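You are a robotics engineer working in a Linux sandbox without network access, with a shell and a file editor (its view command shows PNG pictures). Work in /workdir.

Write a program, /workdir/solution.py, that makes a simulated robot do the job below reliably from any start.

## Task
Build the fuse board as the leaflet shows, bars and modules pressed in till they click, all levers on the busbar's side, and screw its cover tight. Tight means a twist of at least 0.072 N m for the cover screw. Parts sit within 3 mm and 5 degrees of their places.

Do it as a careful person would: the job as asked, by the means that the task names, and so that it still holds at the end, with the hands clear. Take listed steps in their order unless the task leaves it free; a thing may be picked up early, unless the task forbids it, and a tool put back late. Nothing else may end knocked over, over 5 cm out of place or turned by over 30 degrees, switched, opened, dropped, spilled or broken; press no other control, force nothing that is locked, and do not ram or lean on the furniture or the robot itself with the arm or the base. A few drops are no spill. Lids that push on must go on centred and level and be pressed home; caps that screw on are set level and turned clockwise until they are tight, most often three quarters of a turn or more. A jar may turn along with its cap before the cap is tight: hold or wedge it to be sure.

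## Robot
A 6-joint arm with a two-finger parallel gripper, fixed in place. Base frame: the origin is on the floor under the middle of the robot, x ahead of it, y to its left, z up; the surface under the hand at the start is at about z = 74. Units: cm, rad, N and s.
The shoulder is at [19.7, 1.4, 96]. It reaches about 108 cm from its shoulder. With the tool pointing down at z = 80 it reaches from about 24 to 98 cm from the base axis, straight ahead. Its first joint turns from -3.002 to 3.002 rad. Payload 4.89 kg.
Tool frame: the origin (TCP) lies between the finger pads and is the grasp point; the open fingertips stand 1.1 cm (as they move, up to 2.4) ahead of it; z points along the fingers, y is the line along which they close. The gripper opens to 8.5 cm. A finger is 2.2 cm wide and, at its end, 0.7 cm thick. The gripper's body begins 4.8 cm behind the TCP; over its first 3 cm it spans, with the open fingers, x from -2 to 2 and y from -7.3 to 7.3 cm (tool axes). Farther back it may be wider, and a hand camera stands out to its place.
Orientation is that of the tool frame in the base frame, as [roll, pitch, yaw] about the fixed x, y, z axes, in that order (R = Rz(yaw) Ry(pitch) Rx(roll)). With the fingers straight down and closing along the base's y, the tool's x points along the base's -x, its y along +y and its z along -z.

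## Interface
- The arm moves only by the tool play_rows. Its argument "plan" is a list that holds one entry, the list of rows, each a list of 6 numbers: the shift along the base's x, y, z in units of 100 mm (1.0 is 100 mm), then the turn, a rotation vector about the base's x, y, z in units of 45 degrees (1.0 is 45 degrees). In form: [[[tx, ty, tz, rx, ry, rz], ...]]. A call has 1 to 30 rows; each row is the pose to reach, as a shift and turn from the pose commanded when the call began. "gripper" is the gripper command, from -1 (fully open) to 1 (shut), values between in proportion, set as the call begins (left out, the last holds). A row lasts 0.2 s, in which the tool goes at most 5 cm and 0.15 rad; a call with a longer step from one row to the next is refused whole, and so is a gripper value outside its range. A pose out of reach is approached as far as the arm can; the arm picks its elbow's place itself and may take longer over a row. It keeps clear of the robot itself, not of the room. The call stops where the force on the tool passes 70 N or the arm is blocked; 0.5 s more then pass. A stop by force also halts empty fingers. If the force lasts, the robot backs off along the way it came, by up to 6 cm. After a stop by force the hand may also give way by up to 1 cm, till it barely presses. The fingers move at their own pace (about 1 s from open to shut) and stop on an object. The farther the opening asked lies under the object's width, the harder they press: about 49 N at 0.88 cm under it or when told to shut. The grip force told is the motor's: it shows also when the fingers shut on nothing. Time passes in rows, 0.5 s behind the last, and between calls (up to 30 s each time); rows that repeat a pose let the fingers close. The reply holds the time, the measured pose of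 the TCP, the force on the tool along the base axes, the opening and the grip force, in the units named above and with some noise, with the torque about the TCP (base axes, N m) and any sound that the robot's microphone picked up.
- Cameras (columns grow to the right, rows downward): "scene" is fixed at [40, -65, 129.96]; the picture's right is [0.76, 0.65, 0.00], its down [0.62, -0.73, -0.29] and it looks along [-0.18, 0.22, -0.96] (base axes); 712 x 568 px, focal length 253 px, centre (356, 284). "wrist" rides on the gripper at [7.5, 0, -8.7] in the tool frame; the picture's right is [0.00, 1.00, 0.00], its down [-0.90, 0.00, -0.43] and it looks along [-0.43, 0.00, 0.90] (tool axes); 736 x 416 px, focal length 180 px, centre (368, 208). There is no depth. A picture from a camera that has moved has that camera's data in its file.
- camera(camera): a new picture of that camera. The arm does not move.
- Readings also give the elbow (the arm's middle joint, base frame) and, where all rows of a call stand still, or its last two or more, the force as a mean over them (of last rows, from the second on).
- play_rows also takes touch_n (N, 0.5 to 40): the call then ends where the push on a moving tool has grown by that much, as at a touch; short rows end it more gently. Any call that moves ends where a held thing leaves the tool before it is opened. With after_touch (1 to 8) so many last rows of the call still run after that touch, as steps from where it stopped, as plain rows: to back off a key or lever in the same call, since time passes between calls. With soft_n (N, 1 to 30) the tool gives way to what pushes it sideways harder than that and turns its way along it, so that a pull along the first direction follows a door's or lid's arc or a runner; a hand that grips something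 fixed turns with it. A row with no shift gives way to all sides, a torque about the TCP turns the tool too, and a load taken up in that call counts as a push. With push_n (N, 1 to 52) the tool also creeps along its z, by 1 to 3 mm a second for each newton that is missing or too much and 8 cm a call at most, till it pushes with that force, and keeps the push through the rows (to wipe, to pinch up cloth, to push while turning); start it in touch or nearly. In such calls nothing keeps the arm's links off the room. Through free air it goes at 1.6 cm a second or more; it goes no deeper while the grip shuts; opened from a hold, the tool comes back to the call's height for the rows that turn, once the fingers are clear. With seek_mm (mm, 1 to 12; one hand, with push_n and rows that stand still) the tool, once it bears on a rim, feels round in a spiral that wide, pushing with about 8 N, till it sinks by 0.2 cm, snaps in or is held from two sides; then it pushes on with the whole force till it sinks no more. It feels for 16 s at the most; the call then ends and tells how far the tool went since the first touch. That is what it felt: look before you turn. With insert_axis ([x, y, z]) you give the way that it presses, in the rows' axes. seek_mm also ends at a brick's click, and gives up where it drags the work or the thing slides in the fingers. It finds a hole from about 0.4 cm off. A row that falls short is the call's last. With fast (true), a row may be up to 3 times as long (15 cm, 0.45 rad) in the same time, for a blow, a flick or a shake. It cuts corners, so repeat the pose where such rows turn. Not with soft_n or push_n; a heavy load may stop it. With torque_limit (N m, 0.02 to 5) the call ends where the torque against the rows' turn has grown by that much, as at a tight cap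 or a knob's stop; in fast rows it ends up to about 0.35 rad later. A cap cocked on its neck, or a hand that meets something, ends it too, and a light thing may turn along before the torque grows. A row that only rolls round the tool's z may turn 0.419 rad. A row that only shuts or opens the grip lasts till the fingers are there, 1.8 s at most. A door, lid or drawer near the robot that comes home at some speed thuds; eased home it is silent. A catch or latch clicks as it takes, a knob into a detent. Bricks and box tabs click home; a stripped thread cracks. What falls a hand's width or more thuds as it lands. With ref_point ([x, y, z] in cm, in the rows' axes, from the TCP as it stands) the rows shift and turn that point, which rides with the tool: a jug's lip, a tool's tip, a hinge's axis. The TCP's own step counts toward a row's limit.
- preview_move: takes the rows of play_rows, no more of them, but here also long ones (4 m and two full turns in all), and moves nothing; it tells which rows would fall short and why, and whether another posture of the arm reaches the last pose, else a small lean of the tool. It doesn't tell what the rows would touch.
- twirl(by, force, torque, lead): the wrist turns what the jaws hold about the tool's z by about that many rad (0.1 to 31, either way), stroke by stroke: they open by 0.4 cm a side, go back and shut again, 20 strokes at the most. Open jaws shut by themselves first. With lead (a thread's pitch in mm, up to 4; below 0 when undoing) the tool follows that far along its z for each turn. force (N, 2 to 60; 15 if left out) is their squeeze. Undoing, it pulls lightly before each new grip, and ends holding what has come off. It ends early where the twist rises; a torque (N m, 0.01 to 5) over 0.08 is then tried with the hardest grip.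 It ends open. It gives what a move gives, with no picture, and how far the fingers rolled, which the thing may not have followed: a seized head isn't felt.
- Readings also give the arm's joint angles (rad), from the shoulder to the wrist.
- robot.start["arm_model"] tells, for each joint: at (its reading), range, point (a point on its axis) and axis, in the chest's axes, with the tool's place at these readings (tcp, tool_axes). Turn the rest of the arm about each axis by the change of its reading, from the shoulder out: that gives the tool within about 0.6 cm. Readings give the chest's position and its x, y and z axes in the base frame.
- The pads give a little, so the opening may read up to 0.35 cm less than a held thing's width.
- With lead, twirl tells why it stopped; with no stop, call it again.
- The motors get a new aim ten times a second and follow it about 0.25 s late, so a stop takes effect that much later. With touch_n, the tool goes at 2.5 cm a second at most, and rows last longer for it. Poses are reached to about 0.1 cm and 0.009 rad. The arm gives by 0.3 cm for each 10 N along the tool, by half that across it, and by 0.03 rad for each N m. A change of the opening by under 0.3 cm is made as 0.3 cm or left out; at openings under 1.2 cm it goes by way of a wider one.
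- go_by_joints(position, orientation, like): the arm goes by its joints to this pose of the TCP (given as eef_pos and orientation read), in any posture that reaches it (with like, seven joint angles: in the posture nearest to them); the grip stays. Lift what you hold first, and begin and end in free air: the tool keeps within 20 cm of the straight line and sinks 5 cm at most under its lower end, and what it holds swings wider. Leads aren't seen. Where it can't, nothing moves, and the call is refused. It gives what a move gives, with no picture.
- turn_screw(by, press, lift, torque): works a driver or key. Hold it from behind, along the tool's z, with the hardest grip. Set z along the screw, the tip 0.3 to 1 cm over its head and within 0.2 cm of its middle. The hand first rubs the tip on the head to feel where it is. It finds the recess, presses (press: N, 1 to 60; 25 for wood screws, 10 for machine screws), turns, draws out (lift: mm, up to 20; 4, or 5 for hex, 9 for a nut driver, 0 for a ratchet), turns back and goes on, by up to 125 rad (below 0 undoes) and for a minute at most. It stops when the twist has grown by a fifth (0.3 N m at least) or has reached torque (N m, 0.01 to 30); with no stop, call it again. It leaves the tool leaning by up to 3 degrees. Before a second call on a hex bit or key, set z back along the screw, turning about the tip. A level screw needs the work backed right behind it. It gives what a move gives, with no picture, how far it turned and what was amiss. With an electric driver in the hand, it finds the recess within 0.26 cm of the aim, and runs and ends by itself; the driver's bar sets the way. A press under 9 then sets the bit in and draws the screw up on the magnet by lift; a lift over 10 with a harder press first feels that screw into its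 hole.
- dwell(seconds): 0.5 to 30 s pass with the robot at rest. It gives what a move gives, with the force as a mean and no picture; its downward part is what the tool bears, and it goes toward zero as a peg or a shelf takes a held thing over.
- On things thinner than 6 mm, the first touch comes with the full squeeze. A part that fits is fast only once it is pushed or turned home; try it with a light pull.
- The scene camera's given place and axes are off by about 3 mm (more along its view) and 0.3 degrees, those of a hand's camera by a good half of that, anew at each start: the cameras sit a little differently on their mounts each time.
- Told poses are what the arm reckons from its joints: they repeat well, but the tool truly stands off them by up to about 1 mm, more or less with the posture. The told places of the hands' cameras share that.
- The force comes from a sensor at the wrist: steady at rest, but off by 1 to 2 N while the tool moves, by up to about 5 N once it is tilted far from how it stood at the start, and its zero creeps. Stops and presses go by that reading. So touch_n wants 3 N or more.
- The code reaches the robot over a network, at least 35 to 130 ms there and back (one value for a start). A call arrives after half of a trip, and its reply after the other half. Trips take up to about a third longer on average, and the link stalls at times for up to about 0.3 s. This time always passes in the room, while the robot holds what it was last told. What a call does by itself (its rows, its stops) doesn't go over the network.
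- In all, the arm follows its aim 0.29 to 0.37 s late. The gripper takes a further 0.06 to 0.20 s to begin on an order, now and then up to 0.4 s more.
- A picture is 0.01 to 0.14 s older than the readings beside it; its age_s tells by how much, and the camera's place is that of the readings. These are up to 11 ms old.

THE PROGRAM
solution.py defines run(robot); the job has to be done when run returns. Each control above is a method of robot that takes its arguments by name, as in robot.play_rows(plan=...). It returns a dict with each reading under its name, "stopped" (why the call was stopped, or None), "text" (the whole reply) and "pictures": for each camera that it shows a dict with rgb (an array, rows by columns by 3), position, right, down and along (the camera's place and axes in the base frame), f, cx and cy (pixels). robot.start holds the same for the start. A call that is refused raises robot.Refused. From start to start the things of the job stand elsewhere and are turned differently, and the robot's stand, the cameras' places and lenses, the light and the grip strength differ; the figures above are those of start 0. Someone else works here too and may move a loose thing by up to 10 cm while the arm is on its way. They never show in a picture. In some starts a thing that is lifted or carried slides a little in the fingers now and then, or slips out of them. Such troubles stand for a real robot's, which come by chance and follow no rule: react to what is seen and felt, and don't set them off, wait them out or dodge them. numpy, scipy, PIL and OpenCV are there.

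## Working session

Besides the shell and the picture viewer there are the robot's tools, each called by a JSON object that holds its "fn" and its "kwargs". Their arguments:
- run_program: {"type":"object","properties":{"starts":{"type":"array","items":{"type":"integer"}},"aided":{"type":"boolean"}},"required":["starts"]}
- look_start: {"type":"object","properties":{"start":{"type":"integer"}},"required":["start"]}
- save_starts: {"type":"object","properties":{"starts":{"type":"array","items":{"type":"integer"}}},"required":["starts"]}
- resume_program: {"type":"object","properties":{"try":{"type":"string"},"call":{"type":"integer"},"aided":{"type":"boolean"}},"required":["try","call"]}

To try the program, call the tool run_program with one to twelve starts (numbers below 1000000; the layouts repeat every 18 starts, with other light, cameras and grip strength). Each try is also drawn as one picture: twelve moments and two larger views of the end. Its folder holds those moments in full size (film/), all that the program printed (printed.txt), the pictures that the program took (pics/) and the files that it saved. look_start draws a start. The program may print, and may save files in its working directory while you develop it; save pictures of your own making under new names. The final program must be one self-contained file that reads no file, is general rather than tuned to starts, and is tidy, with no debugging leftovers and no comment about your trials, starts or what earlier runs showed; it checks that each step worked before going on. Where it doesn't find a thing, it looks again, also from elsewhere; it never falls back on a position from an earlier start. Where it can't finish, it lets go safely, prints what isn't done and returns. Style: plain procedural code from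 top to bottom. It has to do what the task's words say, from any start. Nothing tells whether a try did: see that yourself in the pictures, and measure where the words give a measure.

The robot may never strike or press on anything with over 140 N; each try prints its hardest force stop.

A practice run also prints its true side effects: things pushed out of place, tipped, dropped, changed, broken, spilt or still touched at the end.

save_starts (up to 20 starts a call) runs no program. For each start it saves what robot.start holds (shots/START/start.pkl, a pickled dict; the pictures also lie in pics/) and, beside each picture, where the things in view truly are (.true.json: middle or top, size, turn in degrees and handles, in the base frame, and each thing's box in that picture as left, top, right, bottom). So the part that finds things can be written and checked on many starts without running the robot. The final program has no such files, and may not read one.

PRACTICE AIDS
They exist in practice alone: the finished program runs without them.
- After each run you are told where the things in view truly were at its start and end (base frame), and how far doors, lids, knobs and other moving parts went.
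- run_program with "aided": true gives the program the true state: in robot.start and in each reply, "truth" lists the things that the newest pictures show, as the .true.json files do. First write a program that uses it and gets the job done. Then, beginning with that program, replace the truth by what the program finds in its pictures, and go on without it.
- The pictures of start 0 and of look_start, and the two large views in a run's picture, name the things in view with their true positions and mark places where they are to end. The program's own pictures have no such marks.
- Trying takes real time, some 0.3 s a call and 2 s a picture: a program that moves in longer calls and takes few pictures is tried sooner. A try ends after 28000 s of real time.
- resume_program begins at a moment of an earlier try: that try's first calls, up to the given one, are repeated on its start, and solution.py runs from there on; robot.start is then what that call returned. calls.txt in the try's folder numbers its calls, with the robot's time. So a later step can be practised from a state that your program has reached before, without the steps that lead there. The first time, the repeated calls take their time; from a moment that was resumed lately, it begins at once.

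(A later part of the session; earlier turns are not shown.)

```bash
cd /workdir && cat src/c_parts.py src/d_vision.py
```

```text
# ---------------------------------------------------------------- the parts

WOOD, ORANGE, RED, YELLOW, GREEN, BLUE, PALE, DARK, STEEL, BRASS, HOLE, PLAIN, NOT_WOOD, WARMTH, UNSEEN = range(15)


def block(colour, x, y, z):
    """A coloured box. Each extent is a half size or a pair of bounds."""
    return colour, np.transpose([(-s, s) if np.isscalar(s) else sorted(s) for s in (x, y, z)])


def decal(colour, x, y, z):
    return block(colour, x, y, (z - 0.04, z + 0.002))


def around(middle, half):
    return middle - half, middle + half


def mirrored(axis, *blocks):
    return list(blocks) + [(colour, np.sort(bounds * (1 - 2 * AXES[axis]), 0)) for colour, bounds in blocks]


def edges_of(colours, bounds, spacing):
    """Points along the edges that show, and the direction of the edge at each."""
    points, ways = [], []
    for low, high in bounds:
        for a, b, c in ((0, 1, 2), (1, 2, 0), (2, 0, 1)):
            if high[a] - low[a] < 0.25:
                continue
            count = max(1, int((high[a] - low[a]) / spacing))
            along = low[a] + (np.arange(count) + 0.5) / count * (high[a] - low[a])
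            for u in (low[b], high[b]):
                for v in (low[c], high[c]):
                    on = along[:, None] * AXES[a] + u * AXES[b] + v * AXES[c]
                    probes = on[:, None, None] + 0.03 * np.array([[i * AXES[b] + j * AXES[c]] for i in (-1, 1) for j in (-1, 1)])
                    inside = ((probes > bounds[:, 0]) & (probes < bounds[:, 1])).all(3)
                    paint = np.where(inside.any(2), colours[::-1][inside[:, :, ::-1].argmax(2)], -1)
                    filled, ordered = (paint >= 0).sum(1), np.sort(paint, 1)
                    shows = (filled % 2 == 1) | ((filled == 2) & (ordered[:, 2] != ordered[:, 3]))
                    points.append(on[shows])
                    ways.append(np.tile(AXES[a], (shows.sum(), 1)))
    return np.vstack(points), np.vstack(ways)


def kind_of(name, blocks, rests, grain=0.25):
    """A kind of thing: how it looks, the room that it takes, and the ways in which it can rest on the bench."""
    colours, bounds = np.array([b[0] for b in blocks]), np.array([b[1] for b in blocks])
    boxes, shown = solids(bounds), colours != UNSEEN
    bulk = boxes[boxes[:, 3:6].min(1) > 0.05]
    middle = (bounds.min((0, 1)) + bounds.max((0, 1))) / 2
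    rests = [shift(*-apply(T, middle)[:2], T[2, 3] or -lowest(moved(T, bulk))) @ pose(T[:3, :3]) for T in rests]
    points, ways = edges_of(colours[shown], bounds[shown], 1.2 * grain)
    return Record(name=name, blocks=blocks, boxes=boxes[shown], colours=colours[shown], bulk=bulk, points=points, ways=ways,
                           middle=middle, radius=np.linalg.norm(bounds.max((0, 1)) - middle), rests=rests, grain=grain, grasps=[])


def module(name, half, colour):
    return kind_of(name, [block(PALE, half, 4.09, (0.48, 4.68)), block(PALE, half, 2.22, (4.68, 7.0)),
                          *mirrored(1, block(PALE, half, (1.82, 4.09), (0, 0.48))),
                          block(colour, half - 0.21, (-1.5, -0.42), (7.0, 7.75)), decal(colour, half - 0.1, (0.2, 0.9), 7.0)],
                   [UPRIGHT, spin(1, 90), spin(1, -90)])


def bar(name, colour):
    """From above, the body shows too little beside the brass for its colour to be seen."""
    heads = [decal(PLAIN, around(0.885 * (k - 3.5), 0.26), 0.26, 2.44) for k in range(8)]
    return kind_of(name, [block(colour, 4.0, 0.6, (0, 1.5)), decal(BRASS, 4.0, 0.6, 1.5), block(BRASS, 3.7, 0.45, (1.5, 2.4)), *heads],
                   [UPRIGHT, spin(0, 90)])


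def trough(colour, x, y, half):
    return ([block(colour, around(x, half + 0.22), around(y + s * 0.8, 0.11), (1.6, 3.7)) for s in (-1, 1)]
            + [block(colour, around(x + s * (half + 0.11), 0.11), around(y, 0.69), (1.6, 3.7)) for s in (-1, 1)]
            + [block(colour, around(x, half), around(y, 0.69), (1.6, 3.25))])


UPRIGHT = np.eye(4)
MARKS = [(GREEN, -7.2, 0.7), (GREEN, -5.4, 0.7), (BLUE, -3.6, 0.7), (BLUE, -1.8, 0.7),
         (ORANGE, 0, 0.7), (ORANGE, 1.8, 0.7), (YELLOW, 4.5, 1.6), (RED, 8.1, 1.6)]
CASE = kind_of("case", [
    block(WOOD, 15, 11.2, (0, 1.3)), block(PALE, 13, 10, (1.3, 1.6)), block(PALE, 13, (-10, -9.73), (1.6, 7.4)),
    block(PALE, 13, (9.73, 10), (1.6, 4.4)), block(PALE, 4.2, (9.73, 10), (4.4, 7.4)), block(PALE, 10, 1.7, (1.6, 3.04)),
    *mirrored(0, block(PALE, (12.73, 13), 9.73, (1.6, 7.4)), block(PALE, (7.8, 13), (9.73, 10), (4.4, 7.4)),
              block(PALE, (10, 10.57), 1.9, (1.6, 4.55)), block(UNSEEN, around(11.7, 0.5), 0.5, (1.6, 7.4))),
    *trough(GREEN, -5.6, 6.6, 4.1), *trough(BLUE, 5.6, 6.6, 4.1), *trough(PALE, -1.8, -6.6, 7.59),
    *[decal(colour, around(x, half), 1.2, 3.04) for colour, x, half in MARKS]], [UPRIGHT], 0.5)
COVER = kind_of("cover", [
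    *mirrored(1, block(PALE, 13.42, (2.42, 10.4), (0.8, 1.1)), block(PALE, 10, (2.43, 3.31), (1.1, 2.6)),
              block(PALE, 13.42, (10.15, 10.4), (0, 0.8))),
    *mirrored(0, block(PALE, (10.09, 13.42), 2.42, (0.8, 1.1)), block(PALE, (13.17, 13.42), 10.15, (0, 0.8))),
    decal(YELLOW, 10.05, (-9.32, -6.81), 1.1)], [UPRIGHT], 0.5)
BUSBAR = kind_of("busbar", [
    block(DARK, 7.5, 0.6, (0, 1.6)), block(ORANGE, 7.2, 0.25, (1.6, 1.9)), block(UNSEEN, 7.5, 0.6, (1.6, 2.6)),
    *[block(ORANGE, around(1.8 * k - 6.3, 0.27), 0.25, (1.9, 2.6)) for k in range(8)]], [UPRIGHT, spin(0, 90), spin(1, 90)])
ENTRY = kind_of("cable entry", [*mirrored(1, block(DARK, 2.3, (0.22, 0.69), (0, 3.4))), block(DARK, 1.71, 0.22, (0.4, 3.4))],
                [UPRIGHT, spin(0, 90)])
BLANK = kind_of("blanking module", [block(PALE, 0.88, 2.22, (0.48, 6.95)), *mirrored(1, block(PLAIN, 0.88, (1.82, 2.22), (0, 0.48)))],
                [UPRIGHT, spin(1, 90)])
EARTH_BAR, NEUTRAL_BAR = bar("earth bar", GREEN), bar("neutral bar", BLUE)
MAIN_SWITCH, LEAKAGE_SWITCH = module("main switch", 1.78, RED), module("earth leakage switch", 1.78, YELLOW)
ORANGE_BREAKER, BLUE_BREAKER, GREEN_BREAKER = (module(name + " lever breaker", 0.88, colour)
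                                               for name, colour in (("orange", ORANGE), ("blue", BLUE), ("green", GREEN)))
SCREW = kind_of("screw", [block(STEEL, 0.02, 0.4, 0.155), block(STEEL, 0.02, 0.2, (-1.355, -0.155)),
                          block(UNSEEN, 0.4, 0.4, 0.155), block(UNSEEN, 0.2, 0.2, (-1.355, -0.155))],
                [shift(z=0.42) @ spin(1, 80.5)], 0.15)
DRIVER = kind_of("screwdriver", [
    block(STEEL, 0.02, 0.25, (0, 10.2)), block(YELLOW, 0.02, 1.3, (10.2, 12.7)), block(DARK, 0.02, 1.55, (12.7, 19.2)),
    block(YELLOW, 0.02, 1.4, (19.2, 20.7)), block(UNSEEN, 0.25, 0.25, (0, 10.2)), block(UNSEEN, 1.6, 1.6, (10.2, 20.7))],
    [shift(z=0.535) @ spin(1, 86.9)], 0.32)
SCREW_STAND = kind_of("screw stand", [block(WOOD, 3.7, 1.7, (0, 1.2)), *mirrored(0, decal(HOLE, around(2, 0.25), 0.25, 1.2))], [UPRIGHT])
LEAFLET = kind_of("leaflet", [block(PALE, 21, (0, 33), (-0.4, 0))], [spin(0, 60)], 1.0)


# ---------------------------------------------------------------- seeing

HUES = [(24, 28, 39, 43), (8, 13, 25, 29), (-30, -15, 8, 13), (39, 44, 75, 90), (75, 95, 150, 170), (190, 205, 240, 260)]
WOOD_TINT = np.float32([1.21, 1.0, 0.74])
ON_BENCH = np.eye(6)[[0, 1, 5]]


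def ramp(values, zero, one):
    return np.clip((values - zero) / (one - zero), 0, 1)


def rays(view, u, v):
    """The directions in which a view's pixels look."""
    ahead = np.stack(np.broadcast_arrays((u - view.centre[0]) / view.f, (v - view.centre[1]) / view.f, 1.0), -1)
    return ahead @ eye_of(view)[:3, :3].T


def eye_of(view):
    return view.told @ world.mount[view.camera]


def project(view, points):
    seen = apply(inverse(eye_of(view)), points)
    return view.f * seen[..., :2] / np.maximum(seen[..., 2:], 0.01) + view.centre


def sample(image, pixels, how=cv2.INTER_LINEAR):
    pixels = np.float32(pixels).reshape(len(pixels), -1, 2)
    return cv2.remap(image, pixels, None, how)


def balance(view):
    """Gains that take the camera's colour cast out, judged by the wood of the bench."""
    hue, strength, light = cv2.split(cv2.cvtColor(view.rgb, cv2.COLOR_RGB2HSV))
    wood = (abs(hue - 32) < 14) & (abs(strength - 0.46) < 0.14) & (light > 50) & (light < 245) & (view.weight > 0.2 * view.weight.max())
    tints = world.tints[view.camera]
    if wood.mean() > 0.02 and len(tints) < 12:
        tints.append(np.median(view.rgb[wood] / view.rgb[wood][:, 1:2], 0))
    return WOOD_TINT / np.median(tints, 0) if tints else np.ones(3, np.float32)


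def shades_of(view):
    """How much each pixel looks like each of the colours."""
    rgb = view.rgb * (1 + (balance(view) - 1) * ramp(view.rgb[..., 1:2], 255, 235))
    hue, strength, _ = cv2.split(cv2.cvtColor(rgb, cv2.COLOR_RGB2HSV))
    hue[hue > 300] -= 360
    coloured = ramp(strength + 0.07 * (abs(hue - 30) > 20), 0.2, 0.33)
    shades = [coloured * ramp(hue, a, b) * ramp(hue, d, c) for a, b, c, d in HUES]
    wood, warmth = shades[WOOD] * ramp(strength, 0.56, 0.48), rgb[..., 0] - rgb[..., 2]

    def against_wood(image, width):
        usual = (image * wood * view.weight).sum() / ((wood * view.weight).sum() + 1e-6) + 0.01
        return image * (cv2.blur(wood, (width, width)) + 0.01) / (cv2.blur(image * wood, (width, width)) + 0.01 * usual)

    light = against_wood(rgb.mean(2), 61)
    pale = (1 - coloured) * ramp(light, 0.55, 0.9)
    dark = np.maximum((1 - coloured) * ramp(light, 1.05, 0.75), ramp(light, 0.55, 0.35) * ramp(strength, 0.55, 0.38))
    steel = ramp(against_wood(warmth, 21), 0.85, 0.5) * ramp(against_wood(strength, 21), 0.97, 0.8)
    brass = ramp(hue, 28, 34) * ramp(hue, 65, 55) * ramp(strength, 0.4, 0.52)
    hole = ramp(light / (cv2.erode(light, cv2.circle(np.zeros((9, 9), np.uint8), (4, 4), 4, 1)) + 0.01), 0.95, 0.7)
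    not_wood = 1 - ramp(strength, 0.17, 0.27) * ramp(abs(hue - 32), 14, 9) * ramp(np.maximum(light, strength), 0.28, 0.38)
    shades += [pale, dark, steel, brass, hole, np.maximum(1 - coloured, dark), not_wood, shades[WOOD] * ramp(warmth, 0, 150)]
    return [np.uint8(255 * shade) for shade in shades]


def view_of(camera, picture):
    """A picture with its camera's pose, its colours, and a weight for each pixel by how sharply it sees from above."""
    told = pose(np.column_stack([picture["right"], picture["down"], picture["along"]]), picture["position"])
    robot = np.vstack([moved(arm.at, hand(arm.opening)), arm_outline(arm.at) if camera == "scene" else NO_BOXES])
    view = Record(camera=camera, tool=arm.aim, told=told, f=picture["f"], centre=np.array([picture["cx"], picture["cy"]]) - 0.5,
                           rgb=cv2.GaussianBlur(np.float32(picture["rgb"]), (0, 0), 0.6),
                           robot=robot[np.linalg.norm(robot[:, :3] - told[:3, 3], axis=1) > 2.5])
    rows, columns = view.rgb.shape[:2]
    ways = rays(view, np.arange(1.5, columns, 4), np.arange(1.5, rows, 4)[:, None])
    free = np.isinf(first_hit(told[:3, 3], ways.reshape(-1, 3), np.vstack([view.robot, moved(arm.at, arm.load)]))[0]).reshape(ways.shape[:2])
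    steep = np.maximum(-ways[..., 2], 0) / np.linalg.norm(ways, axis=2)
    weight = free * steep ** 6 * (view.f / max(told[2, 3] - world.bench, 20)) ** 2 / 30
    view.weight = cv2.resize(np.float32(weight), (columns, rows))
    view.shades = shades_of(view)
    return view


def plan_view(views, colour, corner, size, grain):
    """A map of one colour in the level plane through the corner, blended from the views."""
    total, weights = np.zeros(size[::-1], np.float32), 1e-4
    for view in views:
        lens = np.array([[view.f, 0, view.centre[0]], [0, view.f, view.centre[1]], [0, 0, 1]])
        warp = lens @ (inverse(eye_of(view)) @ pose(grain * AXES, corner))[:3, [0, 1, 3]]
        shade, weight = (cv2.warpPerspective(image, warp, size, flags=cv2.WARP_INVERSE_MAP | cv2.INTER_LINEAR)
                         for image in (view.shades[colour], view.weight))
        total += shade * weight
        weights += weight
    return total / weights / 255


def footprints(shapes, low, size, grain):
    """A map from the corner low on, with 1 under each set of points."""
    marks = np.zeros(size[::-1], np.uint8)
    for points in shapes:
        cv2.fillConvexPoly(marks, cv2.convexHull(np.int32(np.round((points[:, :2] - low) / grain))), 1)
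    return marks


def pattern(kind, rest):
    """The thing seen from above: points with their colours, in groups; the last group rings it and should differ."""
    boxes, step = moved(rest, kind.boxes), kind.grain / 2
    ring = max(3, round(0.42 / step) * (kind is SCREW))
    line_up = np.arange(-kind.radius - (ring + 3) * step, kind.radius + (ring + 3) * step, step)
    starts = np.stack(np.broadcast_arrays(line_up, line_up[:, None], 50.0), -1)
    drop, index = first_hit(starts.reshape(-1, 3), np.tile(-UP, (starts.size // 3, 1)), boxes)
    empty = (np.isinf(drop) | (kind.colours[index] == WOOD)).reshape(starts.shape[:2])
    away, nearest = distance_transform_edt(empty, return_indices=True)
    colours = kind.colours[index].reshape(empty.shape)[tuple(nearest)]
    starts[..., 2] -= drop.reshape(empty.shape)[tuple(nearest)]
    groups = []
    for colour in np.unique(kind.colours):
        depth = distance_transform_edt(~empty & (colours == colour))
        if depth.max() > 1:
            groups.append(depth >= min(np.percentile(depth[depth > 0], 75), 2))
    colours[empty & np.isin(colours, (BRASS, STEEL, DARK))] = NOT_WOOD if kind is SCREW else PLAIN
    groups = [np.c_[starts[group], colours[group]] for group in groups + [(away >= ring) & (away <= ring + 1)]]
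    return [group[np.unique(np.int32(np.arange(40) * 0.618 % 1 * len(group)))] for group in groups]


def agreement(kind, means):
    """One score from the mean shade of each group of a pattern. A screw is told from an edge by the bare wood all round it."""
    return np.prod([mean + 0.03 for mean in means[:-1]], 0) ** (1 / (len(means) - 1)) * (1 - means[-1]) ** (4 if kind is SCREW else 1)


def search(kind, rest, views, low, high, count, others):
    """The poses between two corners of the bench where the thing's pattern suits the views best."""
    grain, groups, maps = kind.grain, pattern(kind, rest), {}
    edge = int(kind.radius / grain) + 6
    columns, rows = np.int32((high - low) / grain)
    for group in groups:
        group[:, 2] = np.round(group[:, 2] / grain) * grain
        for height, colour in set(map(tuple, group[:, 2:])) - set(maps):
            maps[height, colour] = plan_view(views, int(colour), np.r_[low - edge * grain, world.bench + height],
                                             (columns + 2 * edge, rows + 2 * edge), grain)
    free = cv2.dilate(footprints([world.outline], low, (columns, rows), grain), np.ones((3, 3)), iterations=int(max(1, kind.radius - 10) / grain))
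    free &= ~footprints(corners_of(others[others[:, 2] < world.bench + 8]), low, (columns, rows), grain)
    found = []
    for half_turn in (0, 180):
        best, best_yaw = np.zeros((2, rows, columns), np.float32)
        for yaw in range(half_turn, half_turn + 180, 5):
            means = []
            for group in groups:
                cells = np.int32(np.round(apply(spin(2, yaw), group[:, :3]) / grain)) + edge
                total = np.zeros_like(best)
                for (i, j, _), key in zip(cells, group[:, 2:]):
                    total += maps[tuple(key)][j:j + rows, i:i + columns]
                means.append(total / len(group))
            score = agreement(kind, means) * free
            best_yaw[score > best] = yaw
            best = np.maximum(best, score)
        for j, i in np.argwhere((best >= cv2.dilate(best, np.ones((9, 9)))) & (best > 0.15)):
            found.append((best[j, i], shift(*(low + grain * np.array([i, j])), world.bench) @ spin(2, best_yaw[j, i]) @ rest))
    return [T for _, T in sorted(found, key=lambda f: -f[0])[:count]]


def in_sight(view, points, boxes):
    """Which points lie in the picture, hidden neither by the robot nor by the boxes."""
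    eye, pixels = eye_of(view)[:3, 3], project(view, points)
    seen = ((pixels > 6) & (pixels < 2 * view.centre - 6)).all(1)
    if seen.any():
        ways, middle = eye - points[seen], points[seen].mean(0)
        share = np.clip((boxes[:, :3] - middle) @ (eye - middle) / np.sum((eye - middle) ** 2), 0, 1)
        aside = np.linalg.norm(boxes[:, :3] - middle - share[:, None] * (eye - middle), axis=1)
        near = aside < np.linalg.norm(boxes[:, 3:6], axis=1) + np.linalg.norm(points[seen] - middle, axis=1).max()
        seen[seen] = first_hit(points[seen], ways, np.vstack([view.robot, boxes[near]]), -0.025)[0] > 1
    return seen


def edge_profiles(kind, T, views, others, reach):
    """For each edge point in sight, the contrast across the edge in quarter pixels,
    and how fast the point moves that way with a twist of the thing and with one of the camera."""
    points, ways, middle = apply(T, kind.points), kind.ways @ T[:3, :3].T, apply(T, kind.middle)
    steps, boxes = np.arange(-reach - 0.5, reach + 0.6, 0.25), np.vstack([moved(T, kind.boxes), others])
    contrasts, rates = [np.zeros((0, len(steps) - 4))], [np.zeros((0, 12))]
    for view in views:
        along, eye = project(view, points + 0.01 * ways) - project(view, points), eye_of(view)
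        seen = in_sight(view, points, boxes) & (np.linalg.norm(along, axis=1) > 0.016)
        if not seen.any():
            continue
        at, along = points[seen], along[seen] / np.linalg.norm(along[seen], axis=1)[:, None]
        pixels, across = project(view, at), along[:, ::-1] * (-1, 1)
        strip = sum(sample(view.rgb, (pixels + k * along)[:, None] + across[:, None] * steps[:, None], cv2.INTER_CUBIC) for k in (-1, 0, 1))
        contrasts.append(np.linalg.norm(strip[:, 4:] - strip[:, :-4], axis=2) / (strip.mean((1, 2)) + 60)[:, None])
        rate = np.stack([((project(view, at + 0.001 * way) - pixels) * across).sum(1) / 0.001 for way in AXES], 1)
        rates.append(np.c_[rate, np.cross(at - middle, rate), -rate @ eye[:3, :3], np.cross(rate, at - eye[:3, 3]) @ eye[:3, :3]])
    return np.vstack(contrasts), np.vstack(rates)


def nearest_edges(contrast, reach):
    """How many pixels off the likeliest edge lies in each profile, and how clear it is."""
    steps = np.linspace(-reach, reach, contrast.shape[1])[1:-1]
    peaks = (contrast[:, 1:-1] >= contrast[:, :-2]) & (contrast[:, 1:-1] > contrast[:, 2:])
    peak = (peaks * np.sqrt(contrast[:, 1:-1]) * np.exp(-0.5 * (steps / (0.6 * reach)) ** 2)).argmax(1)
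    before, top, after = (contrast[np.arange(len(peak)), peak + k] for k in range(3))
    return steps[peak] + 0.125 * (before - after) / np.minimum(before - 2 * top + after, -1e-4), peaks.any(1) * ramp(top, 0.03, 0.2)


def robust_solution(A, miss, weight, scale, doubt):
    """Least squares that gives way to outliers; doubt is how far each unknown may be expected to be off."""
    x = np.zeros(A.shape[1])
    for width in (3, 2, 1, 1, 1):
        trust = weight ** 2 / (1 + ((miss - A @ x) / (width * scale)) ** 2) / (4 * scale) ** 2
        x = np.linalg.solve(A.T @ (A * trust[:, None]) + np.diag(1 / doubt ** 2), A.T @ (trust * miss))
    return x


def twisted(T, twist, about=np.zeros(3)):
    return pose(rotation_matrix(twist[3:]), about + twist[:3]) @ pose(place=-about) @ T


def align(kind, T, views, others, slack, freedom=ON_BENCH):
    """Tries all small moves of a pose, up to slack in each of three ways, and takes the one that meets the most edges."""
    sizes = np.where(freedom[:, 3:].any(1), slack / kind.radius * 1.5, slack)
    twists = (np.indices((11, 11, 11)).reshape(3, -1).T / 5 - 1) * sizes @ freedom
    contrast, rates = edge_profiles(kind, T, views, others, 20)
    if not len(contrast):
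        return T
    keep = slice(None, None, 1 + len(contrast) // 1000)
    blur = 4 * np.clip(0.12 * slack * np.median(np.linalg.norm(rates[:, :3], axis=1)), 0.3, 2)
    ridges = gaussian_filter1d(np.sqrt(np.minimum(contrast[keep], 0.5)), blur, axis=1)
    cells = np.clip(np.int32(4 * (rates[keep, :6] @ twists.T + 20) + 0.5), 0, ridges.shape[1] - 1)
    return twisted(T, twists[np.take_along_axis(ridges, cells, 1).sum(0).argmax()], apply(T, kind.middle))


def fit(kind, T, views, others=NO_BOXES, freedom=ON_BENCH, reaches=(2.5, 1.5, 1.5), mount=False):
    """Moves a pose, by the twists allowed, till the thing's edges lie on those in the views. Also gives the share that do."""
    doubt = np.r_[np.where(freedom[:, 3:].any(1), 0.1, 0.5), [0.2] * 3, [0.004] * 3]
    for reach in reaches:
        contrast, rates = edge_profiles(kind, T, views, others, reach)
        miss, weight = nearest_edges(contrast, reach)
        A = np.c_[rates[:, :6] @ freedom.T, rates[:, 6:] * mount]
        x = robust_solution(A, miss, weight, 0.15 * reach, doubt)
        T = twisted(T, x[:-6] @ freedom, apply(T, kind.middle))
        world.mount["wrist"] = world.mount["wrist"] @ twisted(np.eye(4), x[-6:])
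    return T, (np.sqrt(weight) * (abs(miss - A @ x) < 0.6)).sum() / (len(miss) + 5)


def repeats(kind, T):
    """Whether the thing, seen from above, has a row of like edges along its length."""
    return abs(T[2, 0]) < 0.5 if kind is BUSBAR else kind in (EARTH_BAR, NEUTRAL_BAR) and T[2, 2] > 0.5


def best_along(kind, T, view, others):
    """Of the fits along a bar's length, gives the one whose blocks, as flat colours, explain the view best."""
    reach = 4.5 if kind is BUSBAR else 3.0
    margin = (reach + 0.3, 0.1, 0.1)
    window = project(view, corners_of(solids([kind.points.min(0) - margin, kind.points.max(0) + margin], T))[0])
    rows, columns = np.nonzero(footprints([window], 0, view.weight.shape[::-1], 1) & (view.weight > 0))
    rows, columns = rows[::1 + len(rows) // 2500], columns[::1 + len(rows) // 2500]
    red, green, blue = np.log(view.rgb[rows, columns].T + 15)

    def explained(S):
        far, index = first_hit(eye_of(view)[:3, 3], rays(view, columns, rows), moved(S, kind.boxes))
        labels = np.where(np.isinf(far), 0, index + 1)
        return sum((np.bincount(labels, tone) ** 2 / np.maximum(np.bincount(labels), 1)).sum() for tone in (red - green, blue - green, green / 3))

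    return max((fit(kind, T @ shift(x), [view], others)[0] for x in np.arange(-reach, reach + 0.1, 0.3)), key=explained)


def right_way_up(T, views, others):
    """A cable entry's pose, or the same upside down, whichever has its two pale spots where the views show them: nearer to its top."""
    angles = np.arange(0, 2 * np.pi, 0.3)
    rim, ways = (np.stack([np.cos(a), 0 * a, np.sin(a)], 1) for a in (angles, angles + np.pi / 2))
    spots = Record(points=np.vstack([0.75 * rim + (x, y, 1.9) for x in (-1, 1) for y in (-0.69, 0.69)]), ways=np.tile(ways, (4, 1)),
                   boxes=ENTRY.boxes, middle=ENTRY.middle)
    return max((T, T @ shift(z=3.4) @ spin(1, 180)), key=lambda S: edge_profiles(spots, S, views, others, 1)[0].max(1).sum())


def register(kind, T, views, others, slack):
    """The best fit within about slack of a pose, and the share of its edges that the views bear out."""
    return max((fit(kind, S, views, others) for S in (T, align(kind, T, views, others, slack))), key=lambda f: f[1])


def screw_in(view, place, others):
    """The pose of a screw that lies near a place, from its outline against the wood; None if no outline there is a screw's."""
    low, grain = place[:2] - 3, 0.04
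    count, labels = cv2.connectedComponents(np.uint8(plan_view([view], STEEL, np.r_[low, world.bench + 0.33], (150, 150), grain) > 0.5))
    blobs = [np.argwhere(labels == k)[:, ::-1] * grain + low for k in range(1, count)]
    for blob in sorted((b for b in blobs if 0.6 < len(b) * grain ** 2 < 1.4), key=lambda b: np.linalg.norm(b.mean(0) - place[:2])):
        spread = blob - blob.mean(0)
        way = np.linalg.svd(spread, full_matrices=False)[2][0]
        way *= -np.sign(((spread @ way) ** 3).sum())
        along, across = spread @ way, spread @ (-way[1], way[0])
        T = shift(*(blob.mean(0) + way * (along.max() + along.min()) / 2), world.bench) @ spin(2, heading(way)) @ SCREW.rests[0]
        if 1.45 < np.ptp(along) < 1.95 and gap(moved(T, SCREW.bulk), others) > -0.2:
            if np.ptp(across[along < -0.35]) + 0.12 < np.ptp(across[along > 0.2]) < 1.15:
                return T
    return None


def likeness(kind, T, views, others=NO_BOXES):
    """How well the colours in the views bear out that the thing is at T."""
    groups = pattern(kind, pose(T[:3, :3]))
    members = np.concatenate([[k] * len(group) for k, group in enumerate(groups)]).astype(int)
    points, colours = np.vstack(groups)[:, :3] + T[:3, 3], np.int32(np.vstack(groups)[:, 3])
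    shade, weights = np.zeros((2, len(points)))
    for view in views:
        pixels = project(view, points)
        weight = sample(view.weight, pixels)[:, 0] * in_sight(view, points + 0.05 * UP, np.vstack([moved(T, kind.boxes), others]))
        for colour in set(colours):
            shade += (colours == colour) * weight * sample(view.shades[colour], pixels)[:, 0] / 255
        weights += weight
    shade, weights = (np.bincount(members, values, len(groups)) for values in (shade, weights))
    return agreement(kind, shade / (weights + 1e-6))
```

```bash
cd /workdir && cat src/e_world.py src/ee_stray.py
```

```text
# ---------------------------------------------------------------- finding things

STOCK = [(CASE, 1), (COVER, 1), (LEAFLET, 1), (DRIVER, 1), (MAIN_SWITCH, 1), (LEAKAGE_SWITCH, 1), (EARTH_BAR, 1), (NEUTRAL_BAR, 1),
         (GREEN_BREAKER, 2), (BLUE_BREAKER, 2), (ORANGE_BREAKER, 2), (BUSBAR, 1), (BLANK, 1), (ENTRY, 2), (SCREW_STAND, 1), (SCREW, 2)]


def obstacles(*but):
    """The room that the things on the bench take, but for those named."""
    return np.vstack([NO_BOXES] + [moved(t.pose, t.kind.bulk) for t in world.things if t not in (arm.held, *but)])


def free_level():
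    """The height over which there is nothing but the leaflet."""
    boxes = obstacles(*[t for t in world.things if t.kind is LEAFLET])
    return max([world.bench + world.headroom, *(boxes[:, 2] + extent(boxes)[:, 2] + 1.5)])


def middle_of(thing):
    return apply(thing.pose, thing.kind.middle)


def astray(thing):
    """Whether a thing lies otherwise than in one of its rests on the bench."""
    return not any((abs(raised(thing.pose, -world.bench) - rest)[2] < (0.01, 0.01, 0.01, 0.1)).all() for rest in thing.kind.rests)


def look(camera="wrist"):
    world.view = view_of(camera, arm.robot.camera(camera=camera)["pictures"][camera])
    return world.view


def vantage(place, away, lean, side, roll):
    """The tool pose whose camera is so far from the place, leaning from over it to a side counted from the robot's."""
    return (pose(place=place) @ spin(2, heading(arm.base - place) + side) @ spin(1, lean) @ spin(2, roll - side)
            @ tool_down((0, 0, 0), 0) @ shift(*(-CAMERA - (0, 0, away))))


def look_from(choices):
    """A view from the first of these tool poses that is free; None if there is none."""
    boxes, outline = obstacles(), grasping_outline()
    for T in choices:
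        high = hover(T)
        if reachable(T) and reachable(high) and gap(np.vstack([moved(T, outline), moved(high, outline), arm_outline(T)]), boxes) > 1.5:
            travel(T)
            return look()
    return None


def look_at(place, away, rolls=(0, 60, -60, 120, -120)):
    """A view of a place from as straight above as may be; after a trouble, from a little aside."""
    side, least = (world.dice.uniform(-90, 90), 9) if world.whim else (0, 0)
    return look_from(vantage(place, away + more, lean, side * (lean == least), roll)
                     for lean in (least, 12, 24, 36) for more in (0, 5) for roll in rolls)


def bench_outline(views):
    """The rectangle of the bench's size with the most wood just inside its front and side edges, and the least just outside them."""
    length, depth, half, fits = 120, 70, 130, []
    wood = np.sqrt(plan_view(views, WARMTH, np.r_[arm.base[:2] - half, world.bench], (2 * half, 2 * half), 1.0))
    for yaw in np.arange(-100, 100, 0.5):
        frame = spin(2, yaw) @ shift(15, -half)
        turned = cv2.warpAffine(wood, (shift(half, half) @ frame)[:2, [0, 1, 3]], (100, 2 * half), flags=cv2.WARP_INVERSE_MAP | cv2.INTER_LINEAR)
        front, side = (cv2.boxFilter(cv2.Sobel(turned, -1, *way, ksize=5), -1, size, anchor=(0, 0), normalize=False)
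                       for way, size in (((1, 0), (1, length)), ((0, 1), (30, 1))))
        score = (front + side)[:-length] - side[length:]
        y, x = np.unravel_index(score.argmax(), score.shape)
        fits.append((score.max(), pose(place=arm.base) @ frame @ shift(x, y)))
    corners = apply(max(fits, key=lambda f: f[0])[1], [(0, 0, 0), (depth, 0, 0), (depth, length, 0), (0, length, 0)])
    return np.float32(corners[:, :2])


def bench_bounds(margin):
    """Two corners that span the bench, as far as the arm reaches, and a margin."""
    return np.maximum(world.outline.min(0), arm.base[:2] - 108) - margin, np.minimum(world.outline.max(0), arm.base[:2] + 108) + margin


def sweep(radius, away=34):
    """Looks down on the bench from places along an arc about the robot."""
    places = [np.r_[arm.base[:2] + radius * spin(2, a)[:2, 0], world.bench] for a in np.arange(-90, 90, np.degrees(away * 0.62 / radius))]
    places = [p for p in places if cv2.pointPolygonTest(world.outline, tuple(p[:2]), True) > -6]
    if places and np.linalg.norm(places[-1] - arm.at[:3, 3]) < np.linalg.norm(places[0] - arm.at[:3, 3]):
        places.reverse()
    world.views += filter(None, [look_at(place, away) for place in places])


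def find(kind, views, low, high, others, count=1):
    """Up to so many poses at which the views show a thing of this kind, each with its score, the best first."""
    rated, found = [], []
    for rest in kind.rests:
        for T in search(kind, rest, views, low, high, 4 + 3 * count, others):
            sharpest = sorted(views, key=lambda v: -sample(v.weight, project(v, apply(T, [kind.middle])))[0, 0])[:12 if kind is LEAFLET else 4]
            T, share = register(kind, T, sharpest, others, 2.5 * kind.grain)
            if repeats(kind, T) and share > 0.25:
                T, share = fit(kind, best_along(kind, T, sharpest[0], others), sharpest, others, reaches=[1.5])
            if kind is ENTRY and T[2, 2] < 0.5:
                T = right_way_up(T, sharpest, others)
            rated.append((share * likeness(kind, T, views, others), T))
    for score, T in sorted(rated, key=lambda r: -r[0]):
        if len(found) < count and score > 0.05 and gap(moved(T, kind.bulk), others) > -0.3:
            found.append((score, T))
            others = np.vstack([others, moved(T, kind.bulk)])
    return found


def take_stock(stock):
    """Adds the things of these kinds that the survey's views show."""
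    for kind, count in stock:
        for score, T in find(kind, world.views, *bench_bounds(max(3, kind.radius - 10)), obstacles(), count):
            world.things += [Record(kind=kind, pose=T, score=score)] * bool(score > 0.15 or kind.radius < 15)


def calibrate(case):
    """Finds how the hand's camera sits on its mount, and the bench's height, from views of the case all round."""
    place = middle_of(case)
    views = [look_from(vantage(place, 24 + more, lean, side, roll + turn) for more in (0, 6) for turn in (0, 25, -25))
             for lean, side, roll in ((0, 0, 0), (30, 0, 80), (28, -90, 140), (28, 90, -80), (15, 0, -140))]
    views = [view for view in views if view]
    found = find(CASE, views, place[:2] - 14, place[:2] + 14, NO_BOXES) if len(views) > 1 else []
    if not found:
        raise Trouble("the case was not seen well enough")
    T, reaches = align(CASE, found[0][1], views, NO_BOXES, 0.5), (4, 3, 2, 1.5, 1.5, 1.5)
    T, _ = fit(CASE, T, views, freedom=np.eye(6)[[0, 1, 2, 5]], reaches=reaches, mount=True)
    if abs(T[2, 3] - world.bench) > 0.3:
        world.bench = T[2, 3]
    T[2, 3] = world.bench
    case.pose, _ = fit(CASE, T, views, reaches=reaches[2:], mount=True)


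def survey():
    """Looks the bench over, and lists what is on it."""
    for radius in (56, 42, 68):
        world.outline = bench_outline(world.views)
        sweep(radius)
        world.things = []
        take_stock(STOCK[:3])
        if {CASE, LEAFLET} <= {thing.kind for thing in world.things}:
            break
    else:
        raise Trouble("the case and the leaflet were not found")
    world.case = world.things[0]
    calibrate(world.case)
    sweep(82)
    world.outline = bench_outline(world.views)
    world.things = [world.case]
    take_stock(STOCK[1:])
    world.headroom = 12.0
    for thing in world.things:
        doubtful = thing.kind is SCREW or thing.kind.grasps and thing.score < 0.3
        if doubtful and not confirm(thing, thing.pose) and not seek(thing, world.views):
            forget(thing)


def refit(thing, view, slack=0.5):
    """Corrects a thing's pose from one view. Returns whether the view bore it out. Long, thin things keep their place lengthwise."""
    if thing.kind is SCREW:
        return sample(view.shades[STEEL], project(view, apply(thing.pose, np.outer([-1.1, -0.8, -0.5, -0.2, 0], UP)))).mean() > 100
    T, share = register(thing.kind, thing.pose, [view], np.vstack([obstacles(thing), moved(arm.at, arm.load)]), slack)
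    if share > 0.36:
        lengthwise = (repeats(thing.kind, T), False, thing.kind is DRIVER)
        thing.pose = T @ shift(*(inverse(T) @ thing.pose)[:3, 3] * lengthwise)
    return share > 0.36


def confirm(thing, T):
    """Looks closely at where a thing is thought to rest. Returns whether it does."""
    kind, place = thing.kind, apply(T, thing.kind.middle)
    view, least = look_at(place, 15 + kind.radius), 0.15 if kind in (CASE, EARTH_BAR, NEUTRAL_BAR, DRIVER) else 0.33
    if view and kind is SCREW:
        T = screw_in(view, place, obstacles(thing))
    else:
        found = find(kind, [view], place[:2] - 3, place[:2] + 3, obstacles(thing)) if view else []
        T = found[0][1] if found and found[0][0] > least else None
    if T is not None:
        thing.pose = T
    return T is not None


def seek(thing, views, place=np.zeros(3), around_it=300):
    """Looks closely at the likeliest spots that the views show for a thing, till it is found."""
    low, high = np.clip([place[:2] - around_it, place[:2] + around_it], *bench_bounds(3))
    return (low < high - 2).all() and any(confirm(thing, T) for _, T in find(thing.kind, views, low, high, obstacles(thing), 4))


def seek_nearby(thing):
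    place = np.r_[middle_of(thing)[:2], world.bench]
    views = [look_at(place, 32, rolls) for rolls in ((-70, -30, 0), (70, 30, 0))]
    return seek(thing, [view for view in views if view], place, 16)


def seek_everywhere(thing):
    for away, radii in ((34, (56, 82)), (24, (48, 62, 76, 90))):
        world.views = [look("scene")]
        for radius in radii:
            sweep(radius, away)
        if seek(thing, world.views):
            return True
    return False


def locate(thing):
    """Makes sure of a thing's pose by a close look. If it isn't there, looks around it, then all over the bench."""
    if thing is world.case:
        view = look_at(thing.pose[:3, 3], 32)
        found = view and refit(thing, view, 1.0) or seek_nearby(thing) or seek_everywhere(thing)
    else:
        found = not astray(thing) and confirm(thing, thing.pose) or find_again(thing)
    if not found:
        raise Trouble(f"the {thing.kind.name} was not found")


def forget(thing):
    world.things = [t for t in world.things if t is not thing]


def check_around(place):
    """Finds anew each thing near a place that the last view shows to have left its spot. Returns whether all were in their spots."""
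    gone = []
    for thing in world.things:
        kind, others = thing.kind, obstacles(thing)
        if kind.grasps and kind is not SCREW and thing is not arm.held and np.linalg.norm(middle_of(thing) - place) < 18 + kind.radius:
            if in_sight(world.view, apply(thing.pose, kind.points), others).mean() > 0.75:
                gone += [thing] * bool(fit(kind, thing.pose, [world.view], others)[1] < 0.22)
    for thing in gone:
        find_again(thing)
    return not gone


def thing_of(kind):
    """The loose thing of a kind to take next: one that lies astray, else the nearest. If none is known, looks for one."""
    if not any(thing.kind is kind for thing in world.things):
        locate(Record(kind=kind, pose=raised(world.case.pose, 10)))
    return min((t for t in world.things if t.kind is kind), key=lambda t: (not astray(t), np.linalg.norm(middle_of(t) - arm.base)))


# ---------------------------------------------------------------- finding things that have fallen

QUARTER_TURNS = Rotation.create_group("O").as_matrix()
SIGHT_LINES = np.array([unit(v) for v in np.indices((8, 8, 8)).reshape(3, -1).T - 3.5 if abs(v).max() > 3])
LOOKS_LIKE = {PALE: [PLAIN], STEEL: [PLAIN, STEEL], BRASS: [BRASS, WOOD, YELLOW, PLAIN], ORANGE: [ORANGE, RED]}
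TONES = np.float32([[1, 0, 0.33], [-1, -1, 0.33], [0, 1, 0.33]])


def skin_of(kind, count=120):
    """Points on a thing's faces and on its edges, and how much each counts when the thing is seen along each of the sight lines."""
    rounded, dice = kind in (SCREW, DRIVER), world.dice
    boxes = kind.bulk if rounded else kind.boxes[kind.boxes[:, 3:6].min(1) > 0.05]
    areas = np.repeat(boxes[:, 3:6].prod(1, keepdims=True) / boxes[:, 3:6], 2)
    faces = dice.choice(len(areas), 30 * count, p=areas / areas.sum())
    normals = AXES[faces // 2 % 3] * (faces % 2 * 2 - 1)[:, None]
    points = boxes[faces // 6, :3] + boxes[faces // 6, 3:6] * np.where(normals, normals, dice.uniform(-1, 1, normals.shape))
    bare = ~(abs((points + 0.01 * normals)[:, None] - boxes[:, :3]) < boxes[:, 3:6]).all(2).any(1)
    apart = np.linalg.norm(np.maximum(abs(points[:, None] - kind.boxes[:, :3]) - kind.boxes[:, 3:6] - 0.01, 0), axis=2)
    colours = kind.colours[::-1][apart[:, ::-1].argmin(1)]
    chance = bare / np.sqrt(np.bincount(colours)[colours])
    on, along = dice.choice(len(points), count, False, chance / chance.sum()), dice.permutation(len(kind.points))[:count]
    points, normals = np.vstack([points[on], kind.points[along]]), normals[on]
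    shown = np.array([np.isinf(first_hit(points, np.tile(sight, (len(points), 1)), boxes, -0.03)[0]) for sight in SIGHT_LINES])
    if rounded:
        shown[:, count:] = True
        points[:, :2] *= abs(points[:, :2]).max(1, keepdims=True) / np.linalg.norm(points[:, :2], axis=1, keepdims=True)
    counts = shown * np.c_[np.maximum(SIGHT_LINES @ normals.T, 0) * 4, np.full((len(SIGHT_LINES), len(along)), count / len(along) / (1 + rounded))]
    return Record(points=np.float32(points - kind.middle), colours=colours[on], axes=kind.ways[along].argmax(1), counts=np.float32(counts / count))


def depth_in(view, others):
    """For each pixel, how far off the bench and the known things are, and whether it is the bare bench that should show."""
    rows, columns = view.weight.shape
    eye, ways = eye_of(view)[:3, 3], rays(view, np.arange(0.5, columns, 2), np.arange(0.5, rows, 2)[:, None])
    depth, low = (eye[2] - world.bench) / np.maximum(-ways[..., 2], 0.01), arm.base[:2] - 150
    bare = sample(cv2.erode(footprints([world.outline], low, (300, 300), 1.0), None), (eye + depth[..., None] * ways)[..., :2] - low)
    for box in np.vstack([others, view.robot]):
        corners = apply(inverse(eye_of(view)), corners_of(box[None])[0])
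        if corners[:, 2].max() > 1:
            pixels = (view.f * corners[:, :2] / np.maximum(corners[:, 2:], 0.5) + view.centre) / 2
            (left, top), (right, bottom) = np.int32(np.clip([pixels.min(0), pixels.max(0) + 2], 0, depth.shape[::-1]))
            part = np.s_[top:bottom, left:right]
            far = first_hit(eye, ways[part].reshape(-1, 3), box[None])[0].reshape(depth[part].shape)
            depth[part] = np.minimum(depth[part], far)
            bare[part] &= np.isinf(far)
    depth, bare = (cv2.resize(image, (columns, rows), interpolation=cv2.INTER_NEAREST) for image in (np.float32(depth), cv2.erode(bare, None)))
    return np.pad(np.where(view.weight > 0, depth, -np.inf)[1:-1, 1:-1], 1, constant_values=-np.inf), bare


def edges_in(tones):
    """The strength of the edges in a picture, for each of eight directions."""
    across, down = (cv2.Sobel(tones, -1, *way) / 8 for way in ((1, 0), (0, 1)))
    xx, yy, xy = ((a * b).sum(2) for a, b in ((across, across), (down, down), (across, down)))
    strength, slant = np.sqrt(xx + yy), np.arctan2(2 * xy, xx - yy) / 2 + np.pi / 2
    return [strength * ramp(np.cos(2 * (slant - k * np.pi / 8)), 0.5, 0.85) for k in range(8)]


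def clues_in(view, others, before=None):
    """What a view shows that isn't one of the known things, as areas and as edges. On the bare bench that is all but wood;
    elsewhere it is what has changed since an earlier view of the case, where a soft shadow counts for little."""
    depth, bare = depth_in(view, others)
    tones = np.log(cv2.GaussianBlur(view.rgb, (0, 0), 0.6) + 12) @ TONES
    news, edges = np.where(bare, view.shades[NOT_WOOD] / np.float32(255), bool(before)), edges_in(tones)
    if before:
        lens = np.array([[view.f, 0, view.centre[0]], [0, view.f, view.centre[1]], [0, 0, 1]])
        now, then = (lens @ (inverse(eye_of(v)) @ raised(T, 5))[:3, [0, 1, 3]] for v, T in ((view, world.case.pose), (before, before.case)))
        old = cv2.warpPerspective(before.rgb, now @ np.linalg.inv(then), bare.shape[::-1], borderMode=cv2.BORDER_REPLICATE)
        old = np.log(cv2.GaussianBlur(old * np.median((view.rgb + 1) / (old + 1)), (0, 0), 0.6) + 12) @ TONES
        more, less = tones - cv2.dilate(old, None), cv2.erode(old, None) - tones
        edges = [edge - cv2.dilate(known, None) for edge, known in zip(edges, edges_in(old))]
        change = np.maximum.reduce([ramp(np.maximum(more, less)[..., :2].max(2), 0.05, 0.2), ramp(more[..., 2], 0.03, 0.15), ramp(less[..., 2], 0.08, 0.8)])
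        news = news * change
    near = cv2.dilate(news, None, iterations=2) if not before else 1
    return Record(view=view, depth=depth, news=news, edges=[near * ramp(edge, 0.008, 0.04) for edge in edges])


def pixels_of(view, seen):
    """Row and column of points given in the camera's frame; those outside the picture go to its rim."""
    rows, columns = view.weight.shape
    scale = np.float32(view.f) / np.maximum(seen[..., 2], 1)
    return (np.clip(np.int32(seen[..., 1] * scale + np.float32(view.centre[1] + 0.5)), 0, rows - 1),
            np.clip(np.int32(seen[..., 0] * scale + np.float32(view.centre[0] + 0.5)), 0, columns - 1))


def cast_votes(clue, skin, blur):
    """Sets out how much each pixel speaks for a face of each colour, and for an edge in each direction."""
    clue.votes = np.zeros((UNSEEN + 8, *clue.news.shape), np.float32)
    for colour in set(skin.colours):
        shades = [clue.view.shades[c] for c in LOOKS_LIKE.get(colour, [colour])]
        unnoticed = 0.4 if colour in (PALE, PLAIN) else 0.2
        clue.votes[colour] = (0.15 + 0.85 * np.max(shades, 0) / 255) * (unnoticed + (1 - unnoticed) * clue.news) - 0.5
    for k, edge in enumerate(clue.edges):
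        clue.votes[UNSEEN + k] = 2.5 * np.minimum(cv2.GaussianBlur(edge, (0, 0), blur) * (1 + 0.4 * blur), 1) - 0.5


def merit(skin, turns, places, clues, filled):
    """For many poses of a thing at once, how much of its faces and edges the views bear out,
    less what would stick in known things, and less if nothing is under it."""
    turns, places = np.float32(turns), np.float32(places)
    points = skin.points @ turns.transpose(0, 2, 1) + places[:, None]
    cells = np.clip(np.int32((points - filled.low) / filled.grain), 0, np.int32(filled.cells.shape) - 1)
    inside, borne = (filled.cells[cells[..., 0], cells[..., 1], np.maximum(cells[..., 2] - down, 0)] for down in (0, 3))
    total = -6.0 * inside.mean(1) - 0.12 * ~borne.any(1)
    for clue in clues:
        eye = np.float32(eye_of(clue.view))
        seen, middle, axes = (points - eye[:3, 3]) @ eye[:3, :3], (places - eye[:3, 3]) @ eye[:3, :3], eye[:3, :3].T @ turns
        ways = axes[:, :2] - middle[:, :2, None] / middle[:, 2:, None] * axes[:, 2:]
        slants = UNSEEN + np.int32(np.arctan2(ways[:, 1], ways[:, 0]) / np.pi * 8 + 8.5) % 8
        layers = np.hstack([np.tile(skin.colours, (len(turns), 1)), slants[:, skin.axes]])
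        at, counts = pixels_of(clue.view, seen), skin.counts[(((eye[:3, 3] - places)[:, None] @ turns)[:, 0] @ SIGHT_LINES.T).argmax(1)]
        total += (counts * (seen[..., 2] < clue.depth[at] + 0.2) * clue.votes[(layers, *at)]).sum(1) / len(clues)
    return total


def filled_cells(others, low, high, grain=0.2):
    """A grid between two corners that tells where the bench and the known things are."""
    cells = np.zeros(np.int32((high - low) / grain), bool)
    cells[:, :, :int((world.bench - low[2]) / grain)] = True
    for box, reach in zip(others, extent(others)):
        first, last = np.clip(np.int32((box[:3] + [-reach, reach + grain] - low) / grain), 0, cells.shape)
        spots = np.moveaxis(np.indices(last - first), 0, -1) * grain + low + (first + 0.5) * grain
        cells[first[0]:last[0], first[1]:last[1], first[2]:last[2]] |= (abs((spots - box[:3]) @ box[6:].reshape(3, 3)) < box[3:6] - 0.1).all(3)
    return Record(cells=cells, low=np.float32(low), grain=grain)


def likely_places(kind, clues, low, high, count):
    """Places between two corners, drawn by how clearly the views agree that something new is there."""
    places, total, seen_by = world.dice.uniform(low, high, (200000, 3)), 0, 1.0
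    for clue in clues:
        seen = apply(inverse(eye_of(clue.view)), places)
        at = pixels_of(clue.view, seen)
        open_to_view = (seen[:, 2] > 1) & (seen[:, 2] < clue.depth[at])
        news = cv2.GaussianBlur(clue.news, (0, 0), min(0.25 * kind.radius, 1.2) * clue.view.f / 25)
        total, seen_by = total + open_to_view * (np.log(0.05 + news[at]) + 3), seen_by + open_to_view
    chance = np.exp(5 * total / seen_by)
    return places[world.dice.choice(len(places), count, p=chance / chance.sum())]


def levelled(kind, turns):
    """The turns, those of a round thing rolled so that its y lies level."""
    if kind not in (SCREW, DRIVER):
        return turns
    y = np.cross(UP + 1e-4, turns[..., 2])
    y /= np.linalg.norm(y, axis=-1, keepdims=True)
    return np.stack([np.cross(y, turns[..., 2]), y, turns[..., 2]], -1)


def any_pose(kind, guess, clues, low, high, others):
    """The pose between two corners, turned any way, that suits the clues best, and its score.
    Many poses are bettered by ever smaller random steps; some start from straight under the guess."""
    dice, skin, views = world.dice, skin_of(kind), [clue.view for clue in clues]
    filled = filled_cells(others, low - (kind.radius, kind.radius, 0.6), high + kind.radius)
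    turns, places = Rotation.random(8000, random_state=dice).as_matrix(), likely_places(kind, clues, low, high, 8000)
    turns[:2000], places[:2000, :2] = guess[:3, :3], apply(guess, kind.middle)[:2] + dice.normal(0, 0.7, (2000, 2))
    places[:2000, 2] = dice.uniform(low[2], high[2], 2000)
    for count, rounds, size, blur in ((8000, 2, 1.0, 5), (2500, 8, 0.8, 4), (700, 25, 0.5, 3), (250, 50, 0.3, 2), (80, 60, 0.15, 1)):
        for clue in clues:
            cast_votes(clue, skin, blur)
        turns = levelled(kind, turns)
        scores = merit(skin, turns, places, clues, filled)
        best = np.argsort(-scores)[:count]
        turns, places, scores = turns[best], places[best], scores[best]
        if count < 1000:
            turns[-72:], places[-72:], scores[-72:] = np.tile(turns[0] @ QUARTER_TURNS, (3, 1, 1)), places[0], -np.inf
        for _ in range(rounds):
            steps = dice.normal(0, size, (count, 6)) * dice.random((count, 1)) * (dice.random((count, 6)) < 0.6)
            new_turns = levelled(kind, turns @ rotation_matrix(steps[:, 3:] * min(0.7, 4 / kind.radius)))
            new_places = np.clip(places + 0.3 * min(kind.radius, 6) * (turns @ steps[:, :3, None])[..., 0], low, high)
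            new_scores = merit(skin, new_turns, new_places, clues, filled)
            better = new_scores > scores
            turns[better], places[better], scores[better] = new_turns[better], new_places[better], new_scores[better]
    rated, tried = [], []
    for k in np.argsort(-scores):
        T = pose(turns[k], places[k]) @ pose(place=-kind.middle)
        if len(tried) < 8 and all(degrees_between(T, S) > 5 or distance(T, S) > 0.4 for S in tried):
            tried.append(T)
            T, share = (T, 0.5) if kind in (SCREW, DRIVER) else fit(kind, T, views, others, np.eye(6), (3.5, 2.5, 1.5, 1.5))
            rated.append((merit(skin, T[None, :3, :3], apply(T, [kind.middle]), clues, filled)[0], share, T))
    score, share, T = max(rated, key=lambda r: r[0] + r[1])
    return right_way_up(T, views, others) if kind is ENTRY else T, score * share


def views_round(place, away=30):
    """Views of a place from four sides."""
    views = [look_from(vantage(place, away + more, lean, side, roll + turn) @ shift(away / 10)
                       for lean in (20, 10) for more in (0, 5) for turn in (0, 40, -40))
             for side, roll in ((45, 45), (-135, 45), (135, -45), (-45, -45))]
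    return [view for view in views if view]


def refit_case(views):
    """Corrects the case's pose from views of it. Returns whether they bore it out."""
    T, share = register(world.case.kind, world.case.pose, views, obstacles(world.case), 1.0)
    if share > 0.25:
        world.case.pose = T
    return share > 0.25


def picture_case():
    """Keeps views of the case as it is now, to tell later what has fallen into it."""
    set_opening(FULL_OPENING)
    views = views_round(world.case.pose[:3, 3])
    if not refit_case(views):
        locate(world.case)
        views = views_round(world.case.pose[:3, 3])
    for view in views:
        view.case = world.case.pose
    world.album = views


def seek_any_pose(thing, clues, low, high, least):
    """Looks for a thing, however it lies, between two corners of the bench. Returns whether it was found."""
    kind = thing.kind
    T, score = any_pose(kind, thing.pose, clues, np.r_[low, world.bench], np.r_[high, world.bench + 12], obstacles(thing))
    if score > least:
        thing.pose = T
        for rest in kind.rests:
            as_high = abs(middle_of(thing)[2] - world.bench - apply(rest, kind.middle)[2]) < 0.5
            if as_high and (kind is SCREW or np.allclose(abs(T[2, :3]), abs(rest[2, :3]), atol=0.14)):
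                confirm(thing, T)
                break
    return score > least


def seek_in_case(thing, least=0.13):
    """Takes the kept views of the case once more, and looks for the thing in what has changed."""
    case = world.case
    set_opening(FULL_OPENING)
    for _ in range(2):
        known = case.pose
        pairs = [(look_from([known @ inverse(before.case) @ before.tool]), before) for before in world.album]
        pairs = [pair for pair in pairs if pair[0]]
        if not refit_case([view for view, _ in pairs]):
            confirm(case, known) or seek_nearby(case)
        if distance(known, case.pose) < 0.3 and degrees_between(known, case.pose) < 1:
            break
    clues = [clues_in(view, obstacles(thing), before) for view, before in pairs]
    return bool(clues) and seek_any_pose(thing, clues, case.pose[:2, 3] - 22, case.pose[:2, 3] + 22, least)


def seek_on_bench(thing, place, least=0.13):
    """Looks from all sides for a thing that lies near a place in any way."""
    clues = [clues_in(view, obstacles(thing)) for view in views_round(np.r_[place[:2], world.bench])]
    return bool(clues) and seek_any_pose(thing, clues, place[:2] - 16, place[:2] + 16, least)


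def seek_odd_spots(thing):
    """Looks closely at the spots where the last views of the whole bench show something that is not known."""
    clues, (low, high) = [clues_in(view, obstacles(thing)) for view in world.views[1:]], bench_bounds(0)
    places = likely_places(thing.kind, clues, np.r_[low, world.bench], np.r_[high, world.bench + 4], 400)
    for _ in range(4):
        if len(places):
            near = np.linalg.norm(places - places[:, None], axis=2) < 6
            place = places[near[near.sum(1).argmax()]].mean(0)
            if seek_on_bench(thing, place):
                return True
            places = places[np.linalg.norm(places - place, axis=1) > 14]
    return False


def find_again(thing):
    """Looks ever more widely for a thing that is not where it was. It stays off the list of things if it isn't found."""
    forget(thing)
    place = middle_of(thing)
    by_case = (abs(apply(inverse(world.case.pose), place)[:2]) < (20, 17)).all()
    found = (by_case and seek_in_case(thing) or seek_nearby(thing) or not by_case and seek_in_case(thing) or seek_on_bench(thing, place)
             or seek_everywhere(thing) or seek_odd_spots(thing) or seek_in_case(thing, 0.05))
    world.things += [thing] * bool(found)
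    return found
```

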